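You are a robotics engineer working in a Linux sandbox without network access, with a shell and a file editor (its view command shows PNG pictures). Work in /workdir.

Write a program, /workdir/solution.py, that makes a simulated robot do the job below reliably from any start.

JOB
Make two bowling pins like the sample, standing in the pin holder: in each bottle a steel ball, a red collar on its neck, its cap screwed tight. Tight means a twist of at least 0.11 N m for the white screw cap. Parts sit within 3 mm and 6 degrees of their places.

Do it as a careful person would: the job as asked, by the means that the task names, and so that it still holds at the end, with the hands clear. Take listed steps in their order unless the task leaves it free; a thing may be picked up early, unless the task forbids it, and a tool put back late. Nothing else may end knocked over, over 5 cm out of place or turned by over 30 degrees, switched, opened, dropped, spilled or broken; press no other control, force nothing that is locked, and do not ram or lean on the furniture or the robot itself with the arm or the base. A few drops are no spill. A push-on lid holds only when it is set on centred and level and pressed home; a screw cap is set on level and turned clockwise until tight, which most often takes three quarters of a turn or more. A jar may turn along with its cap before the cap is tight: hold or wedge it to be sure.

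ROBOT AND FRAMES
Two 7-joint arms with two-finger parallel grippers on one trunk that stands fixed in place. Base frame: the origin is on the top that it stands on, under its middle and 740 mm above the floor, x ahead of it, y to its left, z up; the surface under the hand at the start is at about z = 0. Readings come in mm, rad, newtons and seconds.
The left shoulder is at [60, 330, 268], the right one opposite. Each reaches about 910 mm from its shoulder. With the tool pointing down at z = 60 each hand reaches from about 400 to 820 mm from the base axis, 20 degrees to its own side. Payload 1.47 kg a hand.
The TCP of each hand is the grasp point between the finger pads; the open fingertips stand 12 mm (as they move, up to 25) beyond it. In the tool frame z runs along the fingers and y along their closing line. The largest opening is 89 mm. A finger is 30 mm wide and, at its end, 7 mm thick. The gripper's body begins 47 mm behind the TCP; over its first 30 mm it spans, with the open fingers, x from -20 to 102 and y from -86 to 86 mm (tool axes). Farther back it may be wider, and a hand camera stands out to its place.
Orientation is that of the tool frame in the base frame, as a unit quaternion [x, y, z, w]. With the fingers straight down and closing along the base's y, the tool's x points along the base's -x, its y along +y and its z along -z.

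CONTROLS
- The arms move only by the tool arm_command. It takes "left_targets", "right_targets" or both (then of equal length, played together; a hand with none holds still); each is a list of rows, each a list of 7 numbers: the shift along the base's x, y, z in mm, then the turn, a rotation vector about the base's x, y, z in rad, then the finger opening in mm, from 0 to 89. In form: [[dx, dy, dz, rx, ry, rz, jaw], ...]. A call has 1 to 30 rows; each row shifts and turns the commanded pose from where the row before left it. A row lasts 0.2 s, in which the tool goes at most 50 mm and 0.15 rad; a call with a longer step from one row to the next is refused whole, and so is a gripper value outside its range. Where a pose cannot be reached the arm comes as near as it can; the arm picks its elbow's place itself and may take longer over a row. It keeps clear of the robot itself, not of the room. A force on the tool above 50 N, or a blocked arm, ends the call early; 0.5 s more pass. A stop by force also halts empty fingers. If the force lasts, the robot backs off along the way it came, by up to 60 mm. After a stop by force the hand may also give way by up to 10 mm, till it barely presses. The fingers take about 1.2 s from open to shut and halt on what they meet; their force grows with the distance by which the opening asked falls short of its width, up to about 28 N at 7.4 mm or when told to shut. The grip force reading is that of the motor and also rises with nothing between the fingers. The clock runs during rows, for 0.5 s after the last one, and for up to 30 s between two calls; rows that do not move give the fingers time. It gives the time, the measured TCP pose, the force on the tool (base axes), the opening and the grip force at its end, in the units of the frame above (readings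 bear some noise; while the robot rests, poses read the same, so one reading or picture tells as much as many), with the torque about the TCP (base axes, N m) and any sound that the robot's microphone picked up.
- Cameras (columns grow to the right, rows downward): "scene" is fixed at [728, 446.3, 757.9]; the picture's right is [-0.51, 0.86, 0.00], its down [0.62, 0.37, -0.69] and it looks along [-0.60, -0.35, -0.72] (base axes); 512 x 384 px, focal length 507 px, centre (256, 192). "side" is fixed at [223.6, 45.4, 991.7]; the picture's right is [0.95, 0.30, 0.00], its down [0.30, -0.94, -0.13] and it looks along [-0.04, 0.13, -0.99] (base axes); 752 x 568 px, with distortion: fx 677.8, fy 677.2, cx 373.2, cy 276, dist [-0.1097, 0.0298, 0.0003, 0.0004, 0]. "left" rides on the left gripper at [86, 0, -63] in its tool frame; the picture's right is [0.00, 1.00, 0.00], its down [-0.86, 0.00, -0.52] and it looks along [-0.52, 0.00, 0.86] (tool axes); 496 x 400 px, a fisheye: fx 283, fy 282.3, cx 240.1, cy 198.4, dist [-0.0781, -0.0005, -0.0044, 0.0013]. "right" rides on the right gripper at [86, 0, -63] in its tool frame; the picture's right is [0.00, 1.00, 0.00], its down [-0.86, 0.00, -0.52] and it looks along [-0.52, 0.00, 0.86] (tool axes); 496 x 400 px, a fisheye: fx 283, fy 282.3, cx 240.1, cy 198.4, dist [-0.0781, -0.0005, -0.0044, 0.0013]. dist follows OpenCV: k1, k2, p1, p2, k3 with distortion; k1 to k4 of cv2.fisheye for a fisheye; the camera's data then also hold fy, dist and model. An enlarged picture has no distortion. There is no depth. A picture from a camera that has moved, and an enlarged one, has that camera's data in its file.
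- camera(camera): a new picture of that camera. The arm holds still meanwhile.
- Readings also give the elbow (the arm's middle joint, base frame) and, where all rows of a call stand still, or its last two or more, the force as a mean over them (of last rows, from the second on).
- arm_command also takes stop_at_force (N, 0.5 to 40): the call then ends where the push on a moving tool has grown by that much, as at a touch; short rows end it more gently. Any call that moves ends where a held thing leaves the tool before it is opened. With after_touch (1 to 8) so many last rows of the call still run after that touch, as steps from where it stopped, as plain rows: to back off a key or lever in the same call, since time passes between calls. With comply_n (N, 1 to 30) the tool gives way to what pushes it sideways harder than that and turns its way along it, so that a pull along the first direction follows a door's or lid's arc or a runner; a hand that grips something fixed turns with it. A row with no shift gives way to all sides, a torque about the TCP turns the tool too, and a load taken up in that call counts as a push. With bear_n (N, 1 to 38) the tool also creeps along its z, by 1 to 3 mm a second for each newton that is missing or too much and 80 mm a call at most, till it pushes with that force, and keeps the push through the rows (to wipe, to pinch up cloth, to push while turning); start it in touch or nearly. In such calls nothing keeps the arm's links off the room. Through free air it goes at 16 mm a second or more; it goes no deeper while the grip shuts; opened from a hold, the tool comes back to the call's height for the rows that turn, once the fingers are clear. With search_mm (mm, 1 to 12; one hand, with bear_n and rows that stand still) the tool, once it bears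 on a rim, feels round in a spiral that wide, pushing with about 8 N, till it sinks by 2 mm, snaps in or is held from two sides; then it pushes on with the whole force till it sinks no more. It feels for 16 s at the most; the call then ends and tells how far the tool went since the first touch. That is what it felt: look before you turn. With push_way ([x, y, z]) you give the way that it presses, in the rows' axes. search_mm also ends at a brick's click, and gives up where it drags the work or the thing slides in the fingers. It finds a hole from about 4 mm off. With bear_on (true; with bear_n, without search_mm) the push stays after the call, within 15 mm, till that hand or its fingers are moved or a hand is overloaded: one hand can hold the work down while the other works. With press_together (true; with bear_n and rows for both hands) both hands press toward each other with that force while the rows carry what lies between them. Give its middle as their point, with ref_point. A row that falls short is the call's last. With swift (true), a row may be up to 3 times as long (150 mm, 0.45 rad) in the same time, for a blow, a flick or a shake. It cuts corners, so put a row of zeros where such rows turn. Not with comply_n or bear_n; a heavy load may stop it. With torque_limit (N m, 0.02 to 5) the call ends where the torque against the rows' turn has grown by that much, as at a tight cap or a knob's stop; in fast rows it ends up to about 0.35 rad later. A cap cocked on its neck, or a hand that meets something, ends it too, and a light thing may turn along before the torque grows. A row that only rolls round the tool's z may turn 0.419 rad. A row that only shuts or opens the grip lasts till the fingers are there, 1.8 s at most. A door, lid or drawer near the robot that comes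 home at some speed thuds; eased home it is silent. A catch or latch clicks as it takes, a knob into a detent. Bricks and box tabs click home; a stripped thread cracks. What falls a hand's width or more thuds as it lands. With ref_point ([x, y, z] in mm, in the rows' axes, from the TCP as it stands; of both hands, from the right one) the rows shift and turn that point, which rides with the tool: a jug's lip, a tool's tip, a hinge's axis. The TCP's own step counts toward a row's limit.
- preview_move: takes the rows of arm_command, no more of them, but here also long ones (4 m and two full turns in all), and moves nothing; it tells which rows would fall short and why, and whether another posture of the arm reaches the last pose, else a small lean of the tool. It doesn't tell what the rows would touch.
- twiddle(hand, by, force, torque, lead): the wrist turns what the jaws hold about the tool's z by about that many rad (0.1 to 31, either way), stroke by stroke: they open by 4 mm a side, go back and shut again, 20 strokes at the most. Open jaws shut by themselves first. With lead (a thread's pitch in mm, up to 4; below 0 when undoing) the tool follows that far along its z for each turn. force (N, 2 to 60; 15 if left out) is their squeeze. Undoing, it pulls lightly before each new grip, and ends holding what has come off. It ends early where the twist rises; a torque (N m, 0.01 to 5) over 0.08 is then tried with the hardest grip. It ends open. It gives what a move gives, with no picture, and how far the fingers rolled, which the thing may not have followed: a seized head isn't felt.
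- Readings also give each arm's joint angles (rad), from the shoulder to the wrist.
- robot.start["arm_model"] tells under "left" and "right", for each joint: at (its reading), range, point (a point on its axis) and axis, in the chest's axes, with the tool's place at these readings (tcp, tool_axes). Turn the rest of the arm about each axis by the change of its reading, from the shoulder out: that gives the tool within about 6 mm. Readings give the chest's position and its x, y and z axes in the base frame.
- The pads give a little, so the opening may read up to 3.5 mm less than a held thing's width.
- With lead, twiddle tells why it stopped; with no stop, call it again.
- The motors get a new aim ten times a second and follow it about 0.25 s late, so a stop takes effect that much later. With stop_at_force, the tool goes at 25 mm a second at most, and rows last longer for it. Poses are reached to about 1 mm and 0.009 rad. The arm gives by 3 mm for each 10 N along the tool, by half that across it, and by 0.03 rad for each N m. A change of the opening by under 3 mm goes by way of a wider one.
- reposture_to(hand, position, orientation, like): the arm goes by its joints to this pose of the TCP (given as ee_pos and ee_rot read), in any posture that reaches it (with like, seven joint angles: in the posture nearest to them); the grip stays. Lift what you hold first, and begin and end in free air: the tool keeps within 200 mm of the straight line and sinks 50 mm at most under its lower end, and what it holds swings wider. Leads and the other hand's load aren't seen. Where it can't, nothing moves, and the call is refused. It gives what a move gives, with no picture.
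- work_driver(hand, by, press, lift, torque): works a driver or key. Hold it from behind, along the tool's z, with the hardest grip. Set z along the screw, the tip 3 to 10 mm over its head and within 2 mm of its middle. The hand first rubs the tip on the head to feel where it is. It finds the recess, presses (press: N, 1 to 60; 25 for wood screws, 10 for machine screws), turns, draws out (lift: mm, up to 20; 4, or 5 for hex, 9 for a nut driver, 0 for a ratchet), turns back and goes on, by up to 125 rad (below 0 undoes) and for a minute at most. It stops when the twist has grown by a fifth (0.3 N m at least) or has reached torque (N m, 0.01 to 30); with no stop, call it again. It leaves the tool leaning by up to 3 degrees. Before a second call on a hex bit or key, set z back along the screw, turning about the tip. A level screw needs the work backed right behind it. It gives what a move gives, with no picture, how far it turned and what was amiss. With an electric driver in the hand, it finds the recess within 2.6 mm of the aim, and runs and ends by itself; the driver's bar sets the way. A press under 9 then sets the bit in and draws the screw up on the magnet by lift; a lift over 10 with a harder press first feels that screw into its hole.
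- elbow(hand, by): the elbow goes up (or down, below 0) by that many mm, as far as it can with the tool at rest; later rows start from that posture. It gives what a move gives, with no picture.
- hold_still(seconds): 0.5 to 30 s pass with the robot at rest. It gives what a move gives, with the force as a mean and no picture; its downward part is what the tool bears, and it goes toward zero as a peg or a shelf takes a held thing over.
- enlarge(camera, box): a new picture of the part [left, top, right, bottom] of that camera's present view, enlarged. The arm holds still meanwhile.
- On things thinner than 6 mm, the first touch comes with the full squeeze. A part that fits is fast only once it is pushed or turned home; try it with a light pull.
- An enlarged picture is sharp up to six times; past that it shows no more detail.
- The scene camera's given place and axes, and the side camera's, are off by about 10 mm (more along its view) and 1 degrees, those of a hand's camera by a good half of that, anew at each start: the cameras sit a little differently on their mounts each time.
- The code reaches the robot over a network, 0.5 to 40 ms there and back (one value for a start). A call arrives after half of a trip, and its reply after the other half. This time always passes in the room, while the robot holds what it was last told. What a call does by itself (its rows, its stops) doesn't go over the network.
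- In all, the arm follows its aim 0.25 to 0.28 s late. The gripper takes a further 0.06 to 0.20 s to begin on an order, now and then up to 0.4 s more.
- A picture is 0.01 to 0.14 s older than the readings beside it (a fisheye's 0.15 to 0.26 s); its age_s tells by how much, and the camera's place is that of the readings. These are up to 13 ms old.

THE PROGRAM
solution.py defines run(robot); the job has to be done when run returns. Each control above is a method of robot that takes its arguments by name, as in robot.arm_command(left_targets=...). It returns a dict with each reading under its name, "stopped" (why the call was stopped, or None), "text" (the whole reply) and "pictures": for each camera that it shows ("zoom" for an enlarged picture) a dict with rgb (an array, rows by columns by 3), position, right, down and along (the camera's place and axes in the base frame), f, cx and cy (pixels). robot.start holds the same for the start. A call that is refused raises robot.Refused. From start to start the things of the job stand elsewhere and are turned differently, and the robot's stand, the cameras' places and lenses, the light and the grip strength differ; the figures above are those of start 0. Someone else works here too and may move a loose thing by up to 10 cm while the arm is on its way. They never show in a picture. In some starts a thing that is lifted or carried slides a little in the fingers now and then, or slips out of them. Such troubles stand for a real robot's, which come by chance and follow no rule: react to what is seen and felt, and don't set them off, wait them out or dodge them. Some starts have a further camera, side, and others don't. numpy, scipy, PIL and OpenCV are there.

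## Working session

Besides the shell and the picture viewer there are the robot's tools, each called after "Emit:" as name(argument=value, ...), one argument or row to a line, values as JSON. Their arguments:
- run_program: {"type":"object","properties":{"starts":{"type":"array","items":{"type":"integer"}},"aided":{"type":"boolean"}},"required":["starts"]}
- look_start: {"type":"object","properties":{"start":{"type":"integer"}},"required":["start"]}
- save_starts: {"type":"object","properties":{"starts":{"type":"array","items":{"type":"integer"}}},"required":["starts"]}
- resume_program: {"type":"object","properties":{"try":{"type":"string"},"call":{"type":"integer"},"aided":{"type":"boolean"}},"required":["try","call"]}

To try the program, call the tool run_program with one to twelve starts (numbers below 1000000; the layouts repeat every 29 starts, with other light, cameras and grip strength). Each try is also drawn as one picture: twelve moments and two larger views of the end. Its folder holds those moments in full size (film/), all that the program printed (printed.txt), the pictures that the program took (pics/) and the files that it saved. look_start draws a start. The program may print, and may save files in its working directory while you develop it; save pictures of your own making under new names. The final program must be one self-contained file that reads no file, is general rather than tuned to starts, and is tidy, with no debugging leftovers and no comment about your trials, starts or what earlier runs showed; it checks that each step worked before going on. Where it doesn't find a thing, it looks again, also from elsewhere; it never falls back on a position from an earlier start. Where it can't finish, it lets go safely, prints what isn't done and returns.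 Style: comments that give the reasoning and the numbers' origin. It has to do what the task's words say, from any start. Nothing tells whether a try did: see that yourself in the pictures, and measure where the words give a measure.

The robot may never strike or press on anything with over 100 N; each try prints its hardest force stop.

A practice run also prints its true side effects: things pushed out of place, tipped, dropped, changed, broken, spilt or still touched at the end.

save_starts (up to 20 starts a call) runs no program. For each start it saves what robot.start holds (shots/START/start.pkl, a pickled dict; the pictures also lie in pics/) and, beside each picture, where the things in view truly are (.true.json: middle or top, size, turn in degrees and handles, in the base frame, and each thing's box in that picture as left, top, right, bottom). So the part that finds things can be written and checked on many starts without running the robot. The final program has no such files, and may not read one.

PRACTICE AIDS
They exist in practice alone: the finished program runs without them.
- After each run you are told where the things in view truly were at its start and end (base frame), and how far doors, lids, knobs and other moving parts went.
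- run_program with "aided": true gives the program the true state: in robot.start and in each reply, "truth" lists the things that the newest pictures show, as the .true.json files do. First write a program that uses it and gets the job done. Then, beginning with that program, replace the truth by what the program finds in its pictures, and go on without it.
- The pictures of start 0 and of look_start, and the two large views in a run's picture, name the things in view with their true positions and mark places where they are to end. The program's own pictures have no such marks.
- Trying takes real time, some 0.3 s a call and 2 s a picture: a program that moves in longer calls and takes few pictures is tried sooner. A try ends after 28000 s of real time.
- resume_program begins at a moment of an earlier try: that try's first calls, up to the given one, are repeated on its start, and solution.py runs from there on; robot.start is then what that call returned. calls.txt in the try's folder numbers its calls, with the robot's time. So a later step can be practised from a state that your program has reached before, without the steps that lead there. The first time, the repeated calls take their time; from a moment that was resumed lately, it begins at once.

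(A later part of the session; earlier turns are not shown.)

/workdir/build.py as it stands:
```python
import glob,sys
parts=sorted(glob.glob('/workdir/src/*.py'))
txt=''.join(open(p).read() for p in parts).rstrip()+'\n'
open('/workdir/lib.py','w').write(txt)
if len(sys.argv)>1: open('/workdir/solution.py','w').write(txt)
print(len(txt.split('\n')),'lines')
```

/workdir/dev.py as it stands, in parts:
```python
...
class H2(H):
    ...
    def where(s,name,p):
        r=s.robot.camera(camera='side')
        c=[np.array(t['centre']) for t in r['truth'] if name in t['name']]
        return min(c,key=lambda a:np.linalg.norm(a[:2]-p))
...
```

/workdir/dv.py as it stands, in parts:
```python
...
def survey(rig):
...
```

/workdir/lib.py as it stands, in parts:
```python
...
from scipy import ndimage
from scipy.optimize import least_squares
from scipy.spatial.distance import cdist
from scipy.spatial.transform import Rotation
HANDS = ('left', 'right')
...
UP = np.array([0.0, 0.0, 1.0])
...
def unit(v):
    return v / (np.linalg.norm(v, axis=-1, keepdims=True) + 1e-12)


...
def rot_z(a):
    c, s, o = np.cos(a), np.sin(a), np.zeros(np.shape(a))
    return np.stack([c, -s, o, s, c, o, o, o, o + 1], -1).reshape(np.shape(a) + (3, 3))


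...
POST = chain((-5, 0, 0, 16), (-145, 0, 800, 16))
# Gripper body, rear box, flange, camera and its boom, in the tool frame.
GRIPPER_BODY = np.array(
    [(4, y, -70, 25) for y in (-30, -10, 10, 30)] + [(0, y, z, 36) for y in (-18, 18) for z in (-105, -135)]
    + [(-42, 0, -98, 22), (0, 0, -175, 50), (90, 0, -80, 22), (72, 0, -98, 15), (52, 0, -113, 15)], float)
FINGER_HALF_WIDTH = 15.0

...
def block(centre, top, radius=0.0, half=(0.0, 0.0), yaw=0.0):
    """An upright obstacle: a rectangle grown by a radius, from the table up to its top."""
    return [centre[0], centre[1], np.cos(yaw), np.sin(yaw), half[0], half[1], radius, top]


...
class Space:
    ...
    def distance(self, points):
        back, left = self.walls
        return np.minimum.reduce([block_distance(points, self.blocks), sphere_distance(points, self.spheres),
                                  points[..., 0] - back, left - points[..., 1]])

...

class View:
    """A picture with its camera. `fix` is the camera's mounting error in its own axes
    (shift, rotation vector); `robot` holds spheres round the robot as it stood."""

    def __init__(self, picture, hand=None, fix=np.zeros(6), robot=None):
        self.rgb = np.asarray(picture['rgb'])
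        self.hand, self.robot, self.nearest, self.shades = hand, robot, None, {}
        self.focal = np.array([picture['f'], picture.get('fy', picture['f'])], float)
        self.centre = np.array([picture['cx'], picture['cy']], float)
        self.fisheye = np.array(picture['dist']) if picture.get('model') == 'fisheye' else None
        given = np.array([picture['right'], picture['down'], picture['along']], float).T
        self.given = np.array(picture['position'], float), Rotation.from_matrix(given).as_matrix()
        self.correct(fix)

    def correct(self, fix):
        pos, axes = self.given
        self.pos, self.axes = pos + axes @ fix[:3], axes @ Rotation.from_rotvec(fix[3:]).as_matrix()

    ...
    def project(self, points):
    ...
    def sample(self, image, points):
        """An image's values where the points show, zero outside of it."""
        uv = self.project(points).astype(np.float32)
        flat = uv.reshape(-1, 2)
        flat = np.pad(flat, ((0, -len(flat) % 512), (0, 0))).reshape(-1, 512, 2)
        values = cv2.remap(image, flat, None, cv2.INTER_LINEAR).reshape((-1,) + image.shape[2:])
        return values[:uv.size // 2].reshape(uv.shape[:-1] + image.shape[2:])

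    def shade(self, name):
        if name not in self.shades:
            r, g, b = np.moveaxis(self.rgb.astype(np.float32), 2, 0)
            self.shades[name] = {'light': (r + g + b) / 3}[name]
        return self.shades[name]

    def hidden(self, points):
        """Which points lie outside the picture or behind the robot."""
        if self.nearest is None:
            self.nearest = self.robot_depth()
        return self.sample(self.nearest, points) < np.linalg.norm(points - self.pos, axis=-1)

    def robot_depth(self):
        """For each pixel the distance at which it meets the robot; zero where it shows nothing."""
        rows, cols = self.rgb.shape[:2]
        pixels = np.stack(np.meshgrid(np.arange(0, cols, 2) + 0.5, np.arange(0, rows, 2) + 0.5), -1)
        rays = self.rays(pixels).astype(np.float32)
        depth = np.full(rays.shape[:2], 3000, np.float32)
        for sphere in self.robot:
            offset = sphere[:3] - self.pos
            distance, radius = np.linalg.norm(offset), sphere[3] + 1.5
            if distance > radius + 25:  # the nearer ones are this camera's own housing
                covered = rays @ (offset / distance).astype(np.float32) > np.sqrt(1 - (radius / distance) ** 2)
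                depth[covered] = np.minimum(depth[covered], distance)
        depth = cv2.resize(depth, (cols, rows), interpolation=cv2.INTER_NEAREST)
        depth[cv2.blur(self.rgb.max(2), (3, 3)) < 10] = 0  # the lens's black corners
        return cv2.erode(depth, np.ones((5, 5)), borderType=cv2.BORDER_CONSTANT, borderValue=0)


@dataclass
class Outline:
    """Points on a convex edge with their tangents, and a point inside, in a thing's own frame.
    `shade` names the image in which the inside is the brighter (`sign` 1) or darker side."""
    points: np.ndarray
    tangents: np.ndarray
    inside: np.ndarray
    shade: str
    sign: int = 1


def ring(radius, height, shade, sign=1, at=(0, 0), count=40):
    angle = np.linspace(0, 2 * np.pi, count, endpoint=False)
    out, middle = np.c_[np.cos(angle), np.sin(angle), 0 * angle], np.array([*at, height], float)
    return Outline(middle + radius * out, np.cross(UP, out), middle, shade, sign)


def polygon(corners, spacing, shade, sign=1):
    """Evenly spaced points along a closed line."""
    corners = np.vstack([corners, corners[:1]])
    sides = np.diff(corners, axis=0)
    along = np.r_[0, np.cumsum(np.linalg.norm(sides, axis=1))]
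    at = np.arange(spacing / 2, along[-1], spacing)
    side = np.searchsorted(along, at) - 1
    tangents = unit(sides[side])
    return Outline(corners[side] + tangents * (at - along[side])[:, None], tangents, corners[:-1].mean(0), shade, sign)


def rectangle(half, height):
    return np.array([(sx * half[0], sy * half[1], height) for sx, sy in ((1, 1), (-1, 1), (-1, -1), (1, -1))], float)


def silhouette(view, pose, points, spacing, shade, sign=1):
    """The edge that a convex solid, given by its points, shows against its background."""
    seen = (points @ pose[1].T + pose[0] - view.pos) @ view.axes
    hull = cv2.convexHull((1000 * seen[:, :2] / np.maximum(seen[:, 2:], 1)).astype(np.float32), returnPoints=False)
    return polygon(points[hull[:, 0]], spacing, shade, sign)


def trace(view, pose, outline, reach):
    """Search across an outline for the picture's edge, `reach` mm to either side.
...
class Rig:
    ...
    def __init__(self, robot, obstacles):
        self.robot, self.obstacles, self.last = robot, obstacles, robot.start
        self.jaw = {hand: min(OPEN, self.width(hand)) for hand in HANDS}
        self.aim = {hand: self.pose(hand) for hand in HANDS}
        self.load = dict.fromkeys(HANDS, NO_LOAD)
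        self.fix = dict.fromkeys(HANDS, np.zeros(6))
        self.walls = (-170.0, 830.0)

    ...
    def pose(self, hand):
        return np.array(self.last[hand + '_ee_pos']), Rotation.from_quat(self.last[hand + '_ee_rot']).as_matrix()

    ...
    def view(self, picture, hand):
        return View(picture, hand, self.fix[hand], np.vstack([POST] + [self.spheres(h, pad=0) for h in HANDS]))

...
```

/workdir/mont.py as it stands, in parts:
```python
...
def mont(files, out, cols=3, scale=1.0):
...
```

View /workdir/v/m.png

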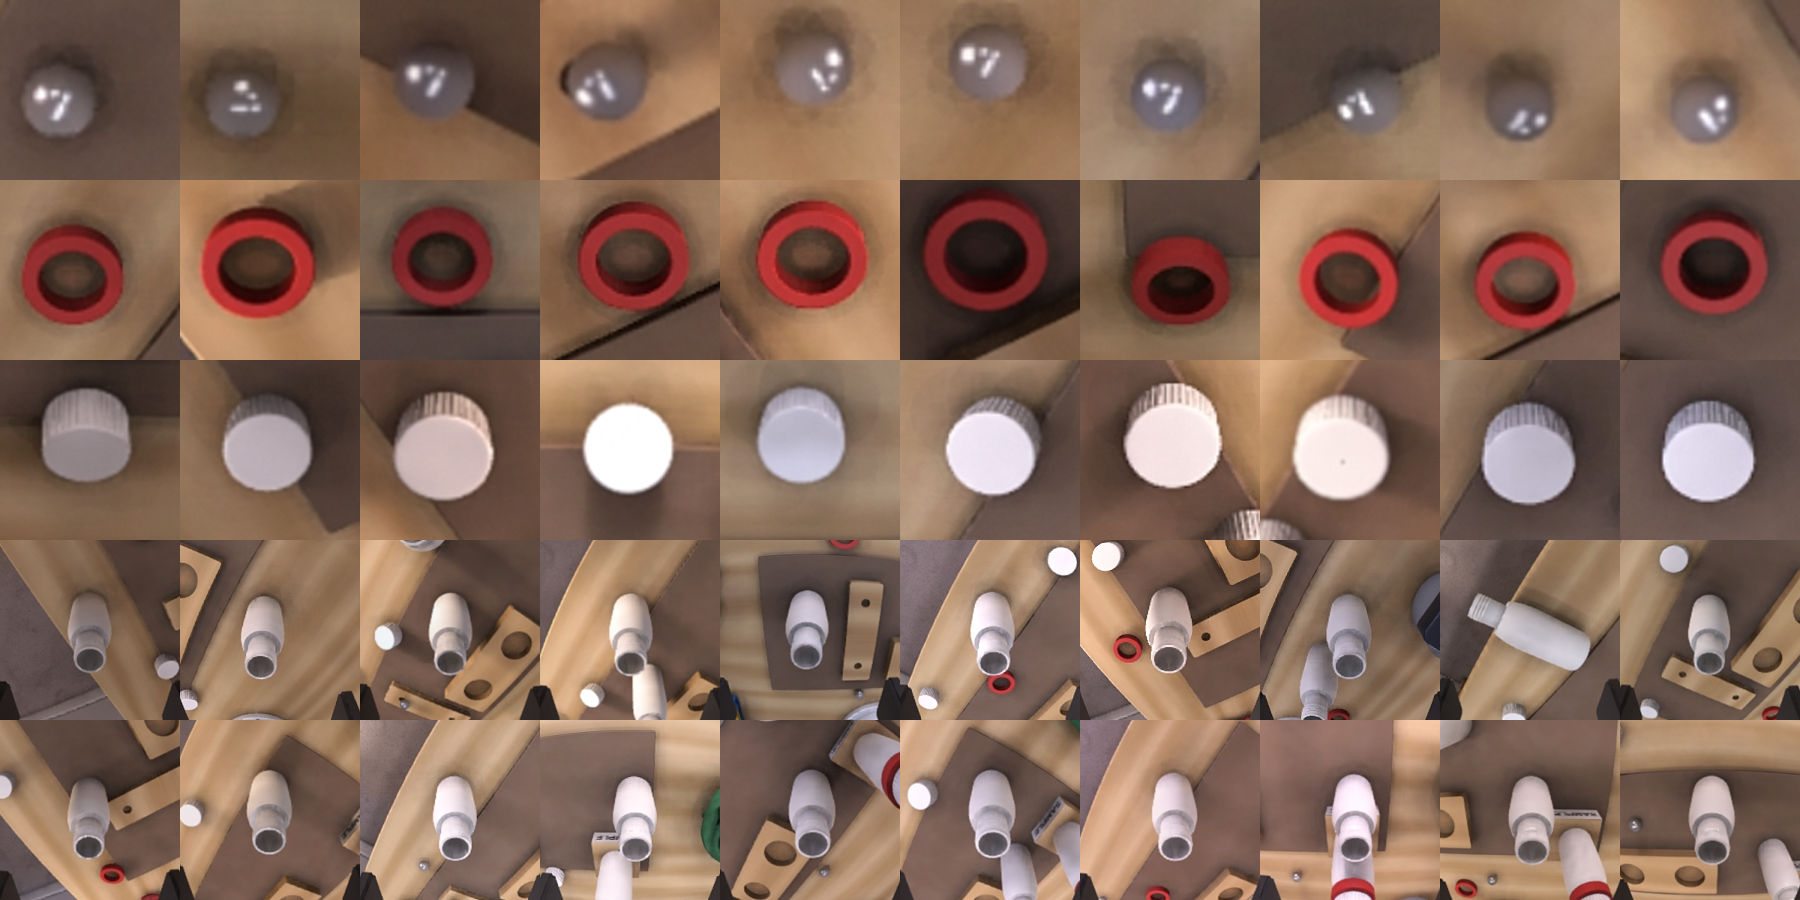

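```bash
cd /workdir; python3 - <<'E'
s=open('src/c_camera.py').read()
i=s.index('@dataclass\nclass Outline')
head=s[:i]
open('src/c_camera.py','w').write(head.replace('''    def shade(self, name):
        if name not in self.shades:
            r, g, b = np.moveaxis(self.rgb.astype(np.float32), 2, 0)
            self.shades[name] = {'light': (r + g + b) / 3}[name]
        return self.shades[name]
''','''    def shade(self, name):
        if name not in self.shades:
            self.shades[name] = SHADES[name](*np.moveaxis((self.rgb + np.float32(4)) / self.lens.wood, 2, 0))
        return self.shades[name]
''').replace('''class View:
    """A picture with its camera. `fix` is the camera's mounting error in its own axes
    (shift, rotation vector); `robot` holds spheres round the robot as it stood."""

    def __init__(self, picture, hand=None, fix=np.zeros(6), robot=None):
        self.rgb = np.asarray(picture['rgb'])
        self.hand, self.robot, self.nearest, self.shades = hand, robot, None, {}
''','''
def ramp(value, low, high):
    return np.clip((value - low) / (high - low), 0, 1)


# Colours are divided by that of the table's wood, which takes out a camera's gain and cast.
# The first three are linear, so that blur leaves their edges in place; the rest tell
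# materials apart by hue alone, whatever the light.
SHADES = {
    'light': lambda r, g, b: (r + g + b) / 3,
    'whiteness': lambda r, g, b: b - r,
    'redness': lambda r, g, b: r - g,
    'log light': lambda r, g, b: np.log(r + g + b),
    'white': lambda r, g, b: ramp(b / r, 1.28, 1.48) * ramp(g / r, 1.6, 1.4),
    'red': lambda r, g, b: ramp(r / g, 1.4, 1.9),
    'dyed': lambda r, g, b: np.maximum(ramp(abs(np.log(r / g)), 0.35, 0.5), ramp(b / r, 0.72, 0.58))}


class Lens:
    """What is learnt about a hand camera: its mounting error in its own axes (shift and
    rotation vector), and the colour in which it shows the table's wood."""

    def __init__(self):
        self.fix, self.wood = np.zeros(6), np.full(3, 140, np.float32)


class View:
    """A picture with its camera; `robot` holds spheres round the robot as it stood."""

    def __init__(self, picture, lens, robot):
        self.rgb = np.asarray(picture['rgb'])
        self.lens, self.robot, self.nearest, self.shades = lens, robot, None, {}
''').replace('''        self.correct(fix)

    def correct(self, fix):
        pos, axes = self.given
''','''        self.correct()

    def correct(self):
        (pos, axes), fix = self.given, self.lens.fix
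''').replace("tool frame\n\n\n\ndef ramp","tool frame\n\n\ndef ramp")+'''@dataclass
class Outline:
    """Points on a convex edge with their tangents, and a point inside, in the base frame.
    `shade` names the image in which the inside is the brighter (`sign` 1) or darker side."""
    points: np.ndarray
    tangents: np.ndarray
    inside: np.ndarray
    shade: str
    sign: int = 1

    def only(self, keep):
        return Outline(self.points[keep], self.tangents[keep], self.inside, self.shade, self.sign)


def circle(radius, height, at=(0, 0), count=48):
    angle = np.linspace(0, 2 * np.pi, count, endpoint=False)
    return np.c_[at[0] + radius * np.cos(angle), at[1] + radius * np.sin(angle), np.full(count, float(height))]


def rectangle(half, height):
    return np.array([(sx * half[0], sy * half[1], height) for sx, sy in ((1, 1), (-1, 1), (-1, -1), (1, -1))], float)


def polygon(corners, spacing, shade, sign=1):
    """Evenly spaced points along a closed line."""
    corners = np.vstack([corners, corners[:1]])
    sides = np.diff(corners, axis=0)
    along = np.r_[0, np.cumsum(np.linalg.norm(sides, axis=1))]
    at = np.arange(spacing / 2, along[-1], spacing)
    side = np.searchsorted(along, at) - 1
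    tangents = unit(sides[side])
    return Outline(corners[side] + tangents * (at - along[side])[:, None], tangents, corners[:-1].mean(0), shade, sign)


def flatten(view, points, middle):
    """Points as a plain camera aimed at `middle` would show them, in mm at that distance."""
    ahead = unit(middle - view.pos)
    right = unit(np.cross(view.axes[:, 1], ahead))
    seen = (points - view.pos) @ np.c_[right, np.cross(ahead, right), ahead]
    return (np.linalg.norm(middle - view.pos) * seen[:, :2] / np.maximum(seen[:, 2:], 1)).astype(np.float32)


def silhouette(view, solid, spacing, shade, sign=1):
    """The edge that a convex solid, given by its points, shows against its background."""
    hull = cv2.convexHull(flatten(view, solid, solid.mean(0)), returnPoints=False)
    return polygon(solid[hull[:, 0]], spacing, shade, sign)


def overlap(view, points, solid):
    """How far (mm) each point shows inside a convex solid's silhouette; below zero outside."""
    middle = solid.mean(0)
    hull = cv2.convexHull(flatten(view, solid, middle))[:, 0]
    outward = unit((np.roll(hull, -1, 0) - hull)[:, ::-1] * [1, -1])
    return ((hull - flatten(view, points, middle)[:, None]) * outward).sum(-1).min(1)


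def trace(view, outline, reach):
    """Search across an outline for the picture's edge, `reach` mm to either side. For the
    points in sight it gives the points, how the miss grows as they move (px per mm along
    each axis), the miss itself (px) and whether an edge was found."""
    outline = outline.only(~view.hidden(outline.points))
    points = outline.points
    if not len(points):
        return points, points, np.zeros(0), np.zeros(0, bool)
    pixels = view.project(points)
    motion = (view.project(points[:, None] + 0.1 * np.eye(3)) - pixels[:, None]) / 0.1
    along = unit(np.einsum('ni,nij->nj', outline.tangents, motion))
    normals = along[:, ::-1] * [1, -1]
    normals *= np.sign(((pixels - view.project(outline.inside)) * normals).sum(1))[:, None]
    span = max(2.0, reach * view.focal[0] / np.linalg.norm(points - view.pos, axis=1).mean())
    steps = np.arange(-span - 3, span + 3.1, 0.5)
    image = view.shade(outline.shade)
    profile = sum(cv2.remap(image, (pixels[:, None] + steps[:, None] * normals[:, None]
                                    + side * along[:, None]).astype(np.float32), None, cv2.INTER_LINEAR)
                  for side in (-1, 0, 1)) / 3
    slope = -outline.sign * ndimage.gaussian_filter1d(profile, 2.0, axis=1, order=1, mode='nearest')
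    peak = np.zeros(slope.shape, bool)
    peak[:, 1:-1] = (slope[:, 1:-1] > slope[:, 2:]) & (slope[:, 1:-1] >= slope[:, :-2])
    # Of several edges the stronger wins, with a mild preference for the nearer.
    merit = np.where(peak & (abs(steps) <= span), slope * (1 - 0.5 * (steps / span) ** 2), 0)
    best, row = np.clip(merit.argmax(1), 1, len(steps) - 2), np.arange(len(pixels))
    before, top, after = (slope[row, best + k] for k in (-1, 0, 1))
    offset = steps[best] + 0.25 * (before - after) / np.minimum(before - 2 * top + after, -1e-6)
    found = (merit[row, best] > 0) & (top > 0.006)  # above the slope that grain alone gives
    return points, np.einsum('nij,nj->ni', motion, normals), -offset, found


def freedom(shift, turn, axes=np.eye(3)):
    """How far a thing may plausibly be from its assumed pose, along and about the given axes."""
    return block_diag(axes * np.asarray(shift, float), axes * np.asarray(turn, float))


def fit(views, things, freedoms, reaches, lenses=()):
    """Move the things, and the given cameras on their mounts, till the outlines lie on the
    pictures' edges. Gives the share of the outlines that does, and how many points were seen."""
    lenses = list(lenses)
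    mount = freedom([8, 8, 15], [0.02] * 3)
    total = np.zeros(6 * (len(things) + len(lenses)))
    for reach in reaches:
        rows, misses, usable, scales = [], [], [], []
        for view in views:
            for k, thing in enumerate(things):
                for outline in thing.outlines(view):
                    points, growth, miss, found = trace(view, outline, reach)
                    row = np.zeros((len(points), len(total) // 6, 6))
                    row[:, k] = np.c_[growth, np.cross(points - thing.pos, growth)] @ freedoms[k]
                    if view.lens in lenses:
                        row[:, len(things) + lenses.index(view.lens)] = -np.c_[
                            growth @ view.axes, np.cross(points - view.pos, growth) @ view.axes] @ mount
                    rows.append(row.reshape(len(points), len(total)))
                    misses.append(miss)
                    usable.append(found)
                    scales.append(np.maximum(0.3, 0.2 * reach * np.linalg.norm(growth, axis=1)))
        if not sum(map(len, misses)):
            return 0.0, 0
        rows, misses, usable, scales = map(np.concatenate, (rows, misses, usable, scales))
        step = np.zeros(len(total))
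        for widen in (4, 2, 1, 1, 1):  # reweighting, so that wrong edges lose their say
            weights = usable / (1 + ((misses + rows @ step) / (widen * scales)) ** 2)
            weighted = rows.T * weights
            step = np.linalg.solve(weighted @ rows + np.eye(len(total)), -weighted @ misses - total)
        total += step
        for thing, free, change in zip(things, freedoms, step.reshape(-1, 6)):
            change = free @ change
            thing.pos, thing.axes = thing.pos + change[:3], Rotation.from_rotvec(change[3:]).as_matrix() @ thing.axes
        for lens, change in zip(lenses, step.reshape(-1, 6)[len(things):]):
            lens.fix = lens.fix + mount @ change
            for view in views:
                view.correct()
    return float(np.mean(usable & (abs(misses + rows @ step) < 1))), len(misses)


''')
h=open('src/a_head.py').read().replace('from scipy.optimize import least_squares\n','from scipy.linalg import block_diag\n'); open('src/a_head.py','w').write(h)
r=open('src/e_rig.py').read().replace("self.fix = dict.fromkeys(HANDS, np.zeros(6))","self.lens = {hand: Lens() for hand in HANDS}").replace("View(picture, hand, self.fix[hand], ","View(picture, self.lens[hand], "); open('src/e_rig.py','w').write(r)
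E
cat > src/d_find.py <<'E'
# ---------------------------------------------------------------- the things

# Half sizes and top heights of the flat things, measured from calibrated pictures.
SLABS = {'board': ((250, 100), 6.0), 'holder': ((80, 35), 24.0), 'strip': ((70, 20), 20.0)}
HOLE_OFFSET, HOLE_RADIUS, HOLE_FLOOR = 43.0, 20.7, 12.0


class Thing:
    """A thing's kind and pose. Slabs have their origin on the table, parts in their middle."""

    def __init__(self, kind, pos, axes=np.eye(3)):
        self.kind, self.pos, self.axes = kind, np.array(pos, float), axes

    def world(self, points):
        return np.asarray(points, float) @ self.axes.T + self.pos


class Slab(Thing):
    def outlines(self, view):
        half, top = SLABS[self.kind]
        if self.kind == 'board':
            return [silhouette(view, self.world(np.vstack([rectangle(half, 0), rectangle(half, top)])), 8, 'light', -1)]
        holes = (-HOLE_OFFSET, HOLE_OFFSET) if self.kind == 'holder' else ()
        solid = self.world(np.vstack([rectangle(half, SLABS['board'][1]), rectangle(half, top)]))
        return [polygon(solid[4:], 5, 'light')] + [
            polygon(self.world(circle(HOLE_RADIUS, top, (x, 0))), 4, 'light', -1) for x in holes]

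    def covers(self, points, margin=0.0):
        return (abs(((points - self.pos) @ self.axes)[..., :2]) < np.add(SLABS[self.kind][0], margin)).all(-1)

    def blocks(self):
        half, top = SLABS[self.kind]
        return [block(self.pos, top, half=half, yaw=np.arctan2(self.axes[1, 0], self.axes[0, 0]))]


# ---------------------------------------------------------------- finding them

CELL = 2.5
GRID = np.stack(np.meshgrid(np.arange(-60, 640, CELL), np.arange(-420, 860, CELL), [0.0], indexing='ij'), -1)[:, :, 0]


def top_views(views, shades, height):
    """Maps of the table at a height: each shade's mean over the views that see the spot."""
    points = (GRID + np.multiply.outer(height, UP)).astype(np.float32)
    total = 0
    for view in views:
        values = view.sample(np.dstack([view.reach()] + [view.shade(name) for name in shades]), points)
        seen = values[..., :1] > np.linalg.norm(points - view.pos.astype(np.float32), axis=-1, keepdims=True)
        values[..., 0] = 1
        total = total + values * seen
    return np.moveaxis(total[..., 1:] / np.maximum(total[..., :1], 1), 2, 0), total[..., 0]


def find_slab(kind, light, seen, allowed):
    """The place and turn at which the slab's rim stands out most from the band around it."""
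    half, sign = SLABS[kind][0], -1 if kind == 'board' else 1
    light = np.where(seen > 0, light, np.median(light[seen > 0]))[::2, ::2].astype(np.float32)
    span = np.arange(-(int(np.hypot(*half) / CELL / 2) + 5), int(np.hypot(*half) / CELL / 2) + 6) * 2 * CELL
    offsets = np.stack(np.meshgrid(span, span, [0.0], indexing='ij'), -1)[:, :, 0]
    best = (-np.inf, None)
    for yaw in np.radians(np.arange(0, 180, 3)):
        slab = Slab(kind, np.zeros(3), rot_z(yaw))
        inner, edge, outer = (slab.covers(offsets, margin) for margin in (-15, 0, 15))
        rim, band = edge & ~inner, outer & ~edge
        score = cv2.filter2D(light, -1, (sign * (rim / rim.sum() - band / band.sum())).astype(np.float32))
        score[~allowed[::2, ::2]] = -np.inf
        slab.pos = GRID[::2, ::2].reshape(-1, 3)[score.argmax()]
        best = max(best, (score.max(), slab), key=lambda pair: pair[0])
    return best[1]


def calibrate(views):
    """Find the board and the holder, and with their known sizes the cameras' true places."""
    (light,), seen = top_views(views, ['log light'], SLABS['board'][1])
    board = find_slab('board', light, seen, seen > 1)
    (light,), seen = top_views(views, ['log light'], SLABS['holder'][1])
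    holder = find_slab('holder', light, seen, board.covers(GRID, -20))
    strip = find_slab('strip', light, seen, board.covers(GRID, -20) & ~holder.covers(GRID, 20))
    lenses = {view.lens for view in views}
    flat = freedom([30, 30, 0], [0, 0, 0.1])
    fit(views, [board], [flat], (16, 12), lenses)
    share, _ = fit(views, [board, holder, strip], [flat] * 3, (8, 5, 3, 2), lenses)
    around = polygon(board.world(rectangle(np.add(SLABS['board'][0], 25), 0)), 6, 'light').points
    for lens in lenses:
        lens.wood = 4 + np.median(np.vstack([view.sample(view.rgb, around)[~view.hidden(around)]
                                             for view in views if view.lens is lens]), 0).astype(np.float32)
    for view in views:
        view.shades.clear()
    return board, holder, strip, share


E
python3 - <<'E'
s=open('/workdir/src/c_camera.py').read()
s=s.replace('''        if self.nearest is None:
            self.nearest = self.robot_depth()
        return self.sample(self.nearest, points) < np.linalg.norm(points - self.pos, axis=-1)

    def robot_depth(self):
        """For each pixel the distance at which it meets the robot; zero where it shows nothing."""
''','''        return self.sample(self.reach(), points) < np.linalg.norm(points - self.pos, axis=-1)

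    def reach(self):
        """For each pixel the distance at which it meets the robot; zero where it shows nothing."""
        if self.nearest is not None:
            return self.nearest
''').replace('''        return cv2.erode(depth, np.ones((5, 5)), borderType=cv2.BORDER_CONSTANT, borderValue=0)
''','''        self.nearest = cv2.erode(depth, np.ones((5, 5)), borderType=cv2.BORDER_CONSTANT, borderValue=0)
        return self.nearest
''')
open('/workdir/src/c_camera.py','w').write(s)
E
cat > ds.py <<'E'
import pickle,glob,re,time,os,sys
from lib import *
np.set_printoptions(precision=2,suppress=True,linewidth=170)
def surveys():
    return sorted(glob.glob('/workdir/runs/*/survey.pkl'))
def load(f):
    d=pickle.load(open(f,'rb')); lens={h:Lens() for h in HANDS}; views=[View(e['pic'],lens[e['hand']],e['robot']) for e in d]
    truth={}
    for e in d:
        for t in e['truth'] or []: truth[(t['name'],tuple(t['centre']))]=t
    return views,list(truth.values()),lens
def kind(t): return {'bottle':'bottle','ball':'ball','collar':'collar','cap':'cap','holder':'holder','board':'board'}.get(t['name'].split()[-1])
def closes(f,lens):
    g=f.replace('survey','close')
    d=pickle.load(open(g,'rb')) if os.path.exists(g) else []
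    for e in d: e['view']=View(e['pic'],lens[e['hand']],e['robot'])
    return d
def yaw(t): return np.degrees(np.arctan2(t.axes[1,0],t.axes[0,0]))
E
cat > t1.py <<'E'
from ds import *
for f in surveys():
    views,truth,lens=load(f); T={kind(t):t for t in truth}; t0=time.time()
    b,h,s,share=calibrate(views)
    print(f[14:-11],'%.2f'%share,(b.pos-T['board']['centre'])[:2],'%.2f'%yaw(b),(h.pos-T['holder']['centre'])[:2],'%.2f'%yaw(h),(s.pos-b.pos)[:2],'%.1f'%yaw(s),lens['left'].wood,lens['right'].wood,'%.1fs'%(time.time()-t0))
E
python3 build.py; python3 t1.py
```

```text
780 lines
018_start12 0.97 [-0.61 -0.99] 89.81 [-0.47 -0.79] 89.78 [  0.71 124.22] -0.2 [207. 170. 136.] [179. 145. 118.] 3.3s
018_start17 0.95 [-0.77 -0.4 ] 89.78 [-0.62 -0.19] 89.77 [  0.69 124.78] -0.1 [211. 174. 143.] [184. 145. 116.] 2.6s
023_start2 0.96 [-0.95  0.47] 90.15 [-0.39  0.52] 90.13 [  0.12 124.78] 0.1 [178. 140. 111.] [177. 143. 114.] 3.2s
023_start20 0.93 [ 0.06 -0.89] 89.89 [ 0.14 -0.97] 89.85 [  0.54 124.45] 0.0 [195. 159. 130.] [195. 156. 124.] 3.4s
023_start3 0.94 [ 0.14 -0.24] 89.97 [ 0.3  -0.47] 89.99 [  0.35 124.69] 0.2 [197. 156. 125.] [179. 137. 107.] 3.5s
025_start1 0.90 [-0.1   0.29] 89.96 [ 0.14 -0.29] 89.99 [  0.34 124.54] -0.1 [157. 127.  99.] [167. 135. 106.] 3.5s
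025_start10 0.91 [-1.74 -0.52] 89.92 [-0.96 -0.15] 89.83 [  0.91 124.95] -0.2 [172. 132.  99.] [172. 139. 108.] 3.3s
025_start11 0.90 [-0.3  -0.55] 89.81 [ 0.08 -0.22] 89.82 [  0.73 124.99] -0.1 [152. 131. 108.] [186. 155. 127.] 3.3s
025_start14 0.88 [-0.65 -0.38] 89.83 [ 0.28 -0.24] 89.88 [  1.02 124.58] 0.0 [192. 151. 115.] [205. 161. 120.] 3.3s
025_start15 0.96 [-0.42  0.79] 90.16 [-0.12  0.78] 90.13 [ -0.01 124.72] 0.1 [155. 124.  99.] [171. 143. 119.] 3.8s
025_start21 0.91 [-0.51  0.12] 90.19 [-0.14  0.38] 90.15 [ -0.17 124.84] 0.1 [183. 156. 122.] [173. 147. 119.] 3.8s
025_start22 0.91 [-0.64 -0.18] 90.13 [-0.23  0.05] 90.10 [  0.05 124.39] 0.2 [184. 152. 119.] [174. 140. 110.] 3.8s
025_start24 0.91 [-0.36  0.15] 89.88 [-0.12 -0.23] 89.90 [  0.62 124.36] -0.0 [173. 143. 117.] [187. 155. 128.] 3.5s
025_start27 0.94 [-0.37  1.09] 90.25 [-0.23  1.03] 90.23 [ -0.32 125.07] 0.2 [201. 166. 137.] [194. 157. 128.] 3.2s
025_start28 0.93 [-0.11  0.39] 89.94 [0.2  0.43] 89.94 [  0.6 124.7] -0.0 [194. 161. 138.] [200. 158. 130.] 3.3s
025_start6 0.90 [-1.07 -0.42] 89.83 [-0.94 -0.43] 89.89 [  0.55 124.79] -0.1 [195. 157. 125.] [192. 155. 121.] 3.5s
025_start8 0.16 [  60.19 -494.64] 145.51 [ 215.28 -539.26] 143.97 [24.74 -1.66] 45.9 [151. 127. 102.] [142. 123. 104.] 3.3s
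```

```bash
cd /workdir; cat > t2.py <<'E'
from ds import *; from mont import mont
ims=[]
for s in(8,14,1):
    views,truth,lens=load(f'runs/025_start{s}/survey.pkl')
    (light,),seen=top_views(views,['log light'],6.0)
    ims.append(cv2.cvtColor(np.uint8(np.clip((light-0)*160,0,255)),cv2.COLOR_GRAY2BGR)); ims.append(cv2.applyColorMap(np.uint8(seen*30),cv2.COLORMAP_JET))
mont(ims,'v/m.png',2,1.3)
E
python3 t2.py
```

```text
(no output)
```

View /workdir/v/m.png

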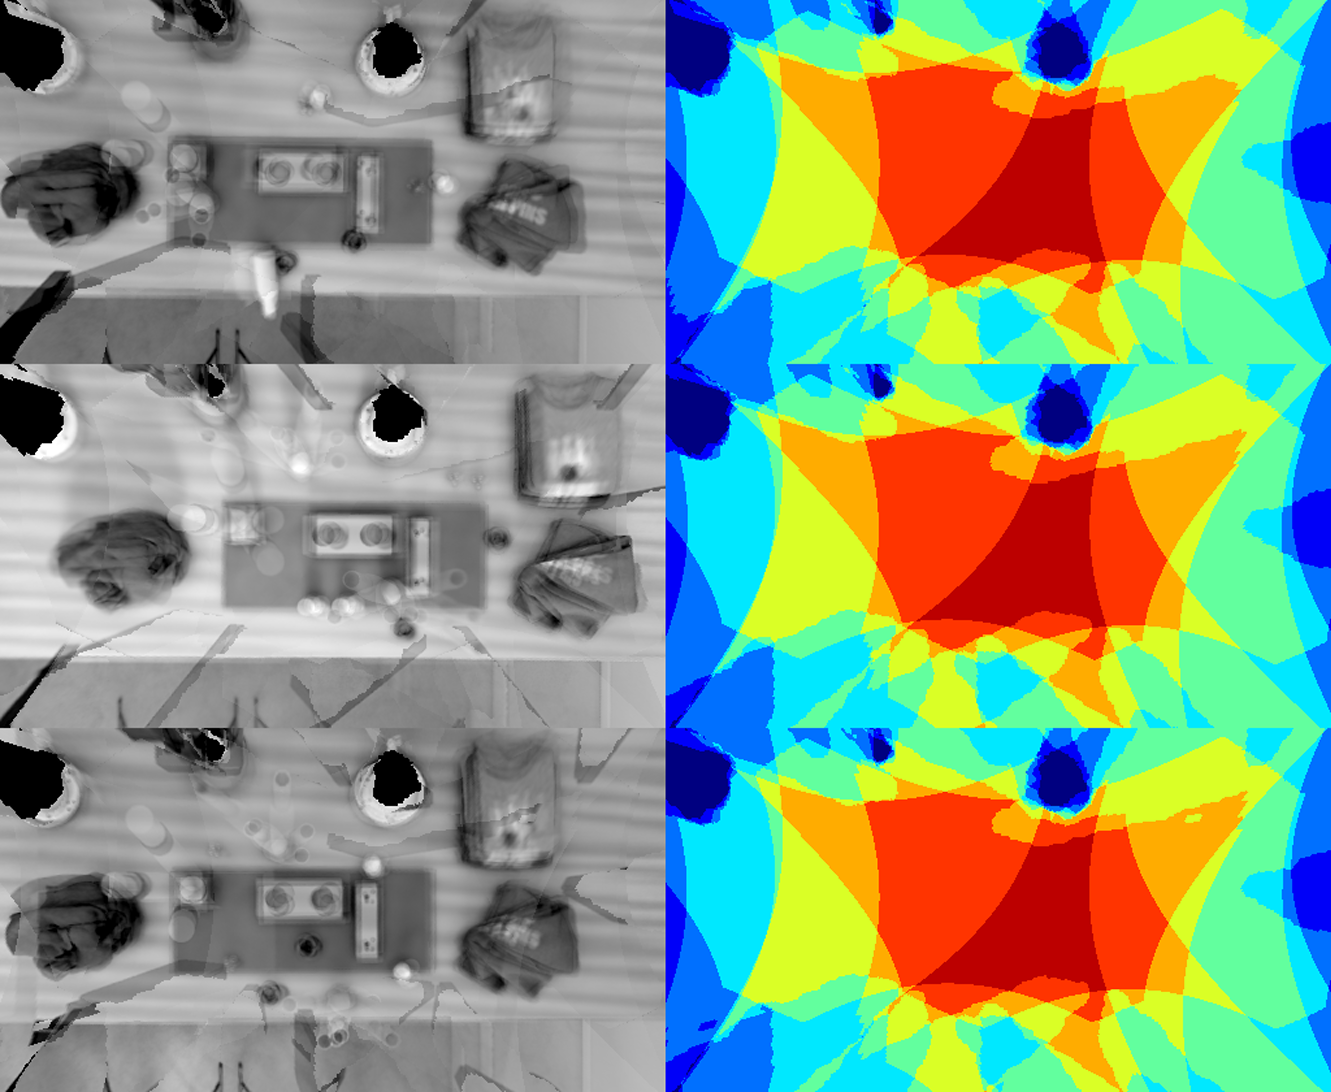

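```bash
cd /workdir; python3 - <<'E'
s=open('src/d_find.py').read()
s=s.replace('''    light = np.where(seen > 0, light, np.median(light[seen > 0]))[::2, ::2].astype(np.float32)
''','''    # Clipped to the range from board to wood, so that black or white things count no more.
    light = np.clip(light, *np.percentile(light[seen > 2], [20, 75]))[::2, ::2].astype(np.float32)
''').replace('''        score = cv2.filter2D(light, -1, (sign * (rim / rim.sum() - band / band.sum())).astype(np.float32))
''','''        kernel = sign * (rim / rim.sum() - band / band.sum())
        score = cv2.filter2D(light, -1, kernel.astype(np.float32), borderType=cv2.BORDER_REPLICATE)
''').replace("find_slab('board', light, seen, seen > 1)","find_slab('board', light, seen, seen > 3)").replace('''        view.shades.clear()
''','''        view.nearest, view.shades = None, {}
''')
open('src/d_find.py','w').write(s)
E
python3 build.py; cat > t1.py <<'E'
from ds import *; import lib
C={}
for f in surveys():
    views,truth,lens=load(f); T={kind(t):t for t in truth}; t0=time.time()
    b,h,s,share=calibrate(views); C[f]=(b,h,s,lens['left'],lens['right'])
    pickle.dump(C,open('calib.pkl','wb'))
    import copy; b,h,s=copy.deepcopy((b,h,s)); fx=[l.fix.copy() for l in lens.values()]
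    fr=freedom([30,30,5],[.02,.02,.1]); sh,n=fit(views,[b,h,s],[fr]*3,(2,2),list(lens.values()))
    print(f[14:-11],'%.2f %.2f'%(share,sh),'z',np.array([b.pos[2],h.pos[2],s.pos[2]]),'tilt',np.degrees(b.axes[:2,2]),np.degrees(h.axes[:2,2]),'dfix',(lens['left'].fix-fx[0])[:3],(lens['right'].fix-fx[1])[:3])
    for l,x in zip(lens.values(),fx): l.fix=x
pickle.dump(C,open('calib.pkl','wb'))
E
python3 t1.py
```

```text
782 lines
018_start12 0.97 0.98 z [-0.6   0.82 -1.47] tilt [0.11 0.25] [0.14 0.08] dfix [ 0.09 -0.49  0.16] [0.13 0.66 0.14]
018_start17 0.95 0.96 z [-1.21 -0.1  -2.11] tilt [-0.01  0.03] [-0.02  0.08] dfix [-0.21 -1.    0.84] [0.42 0.23 0.92]
023_start2 0.96 0.97 z [-0.97  0.4  -1.6 ] tilt [ 0.06 -0.08] [-0.12 -0.03] dfix [-0.82 -0.73  0.61] [0.48 0.16 0.91]
023_start20 0.93 0.97 z [-2.12 -1.66 -4.12] tilt [-0.02  0.19] [0.07 0.31] dfix [ 1.18 -1.3   2.78] [ 0.8  -1.08  1.81]
023_start3 0.94 0.96 z [-1.01 -0.43 -2.83] tilt [0.02 0.13] [0.02 0.16] dfix [ 0.01 -0.63  1.29] [ 0.67 -0.41  0.9 ]
025_start1 0.90 0.93 z [-0.91 -0.91 -3.19] tilt [-0.33  0.21] [-0.16  0.05] dfix [ 0.75 -0.16  1.36] [ 0.38 -0.48  1.27]
025_start10 0.91 0.92 z [-0.85  0.55 -1.31] tilt [-0.13 -0.09] [-0.23 -0.02] dfix [-1.04 -0.45  0.27] [0.56 0.01 0.7 ]
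025_start11 0.90 0.92 z [-1.03 -0.33 -2.61] tilt [0.03 0.09] [-0.02  0.03] dfix [-0.58 -1.36  0.98] [0.11 0.22 0.98]
025_start14 0.88 0.88 z [-1.24 -0.26 -2.27] tilt [-0.26  0.06] [-0.22 -0.11] dfix [-0.3  -0.88  0.91] [ 0.06 -0.43  1.09]
025_start15 0.96 0.96 z [-0.2   1.57 -0.25] tilt [ 0.01 -0.03] [-0.17 -0.1 ] dfix [-0.78  0.32 -0.47] [0.79 1.17 0.07]
025_start21 0.91 0.92 z [-0.78  0.71 -1.36] tilt [ 0.07 -0.01] [-0.28  0.01] dfix [-1.28  0.01  0.38] [0.61 0.4  0.66]
025_start22 0.91 0.92 z [ 0.08  1.83 -0.31] tilt [-0.   0.1] [-0.33  0.09] dfix [-0.83  0.24 -0.39] [ 0.25  1.01 -0.14]
025_start24 0.91 0.93 z [-1.98 -1.24 -3.37] tilt [-0.06  0.02] [-0.02  0.07] dfix [ 0.82 -0.77  2.25] [ 0.67 -0.8   1.7 ]
025_start27 0.94 0.94 z [ 0.7   1.4  -0.35] tilt [-0.16 -0.05] [-0.2  -0.27] dfix [-0.6   0.62 -0.43] [ 0.25  0.77 -0.48]
025_start28 0.93 0.94 z [-0.45  0.36 -1.7 ] tilt [0.04 0.03] [ 0.03 -0.07] dfix [-0.15 -0.53  0.33] [0.08 0.38 0.34]
025_start6 0.90 0.94 z [-0.78  0.28 -1.87] tilt [0.02 0.09] [-0.05  0.1 ] dfix [ 0.05 -0.12  0.77] [0.85 0.17 0.69]
025_start8 0.92 0.94 z [-0.34  0.1  -2.55] tilt [-0.14  0.23] [-0.1   0.21] dfix [ 0.02 -0.52  0.54] [1.01 0.78 0.5 ]
```

```bash
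cd /workdir; cat >> ds.py <<'E'
def calibrated():
    C=pickle.load(open('/workdir/calib.pkl','rb'))
    for f in surveys():
        if f not in C: continue
        views,truth,lens=load(f); b,h,s,L,R=C[f]
        for l,m in((lens['left'],L),(lens['right'],R)): l.fix,l.wood=m.fix,m.wood
        for v in views: v.correct()
        yield f,views,truth,lens,b,h,s
E
cat > t2.py <<'E'
from ds import *; from mont import mont
ims=[]
for f,views,truth,lens,b,h,s in calibrated():
    for e in closes(f,lens):
        if e['kind']=='bottle' and e['at'][2]<30:
            t=[t for t in truth if kind(t)=='bottle' and t['tilt']>45][0]; a=np.radians(t['yaw']-90)
            g=np.stack(np.meshgrid(np.arange(-70,70,.125),np.arange(-30,30,.125),[0.]),-1)[:,:,0]@rot_z(a).T+e['at']
            im=np.ascontiguousarray(e['view'].sample(e['view'].rgb,g)[...,::-1])
            for x in range(0,im.shape[1],80): im[::6,x]=(0,255,0)
            for y in range(0,im.shape[0],80): im[y,::6]=(0,255,0)
            ims.append(im); print(e['view'].pos-e['at'])
mont(ims,'v/m.png',1,1)
E
python3 t2.py
```

```text
[ 46.98 -78.83 169.7 ]
[ 35.17 -75.33 155.76]
```

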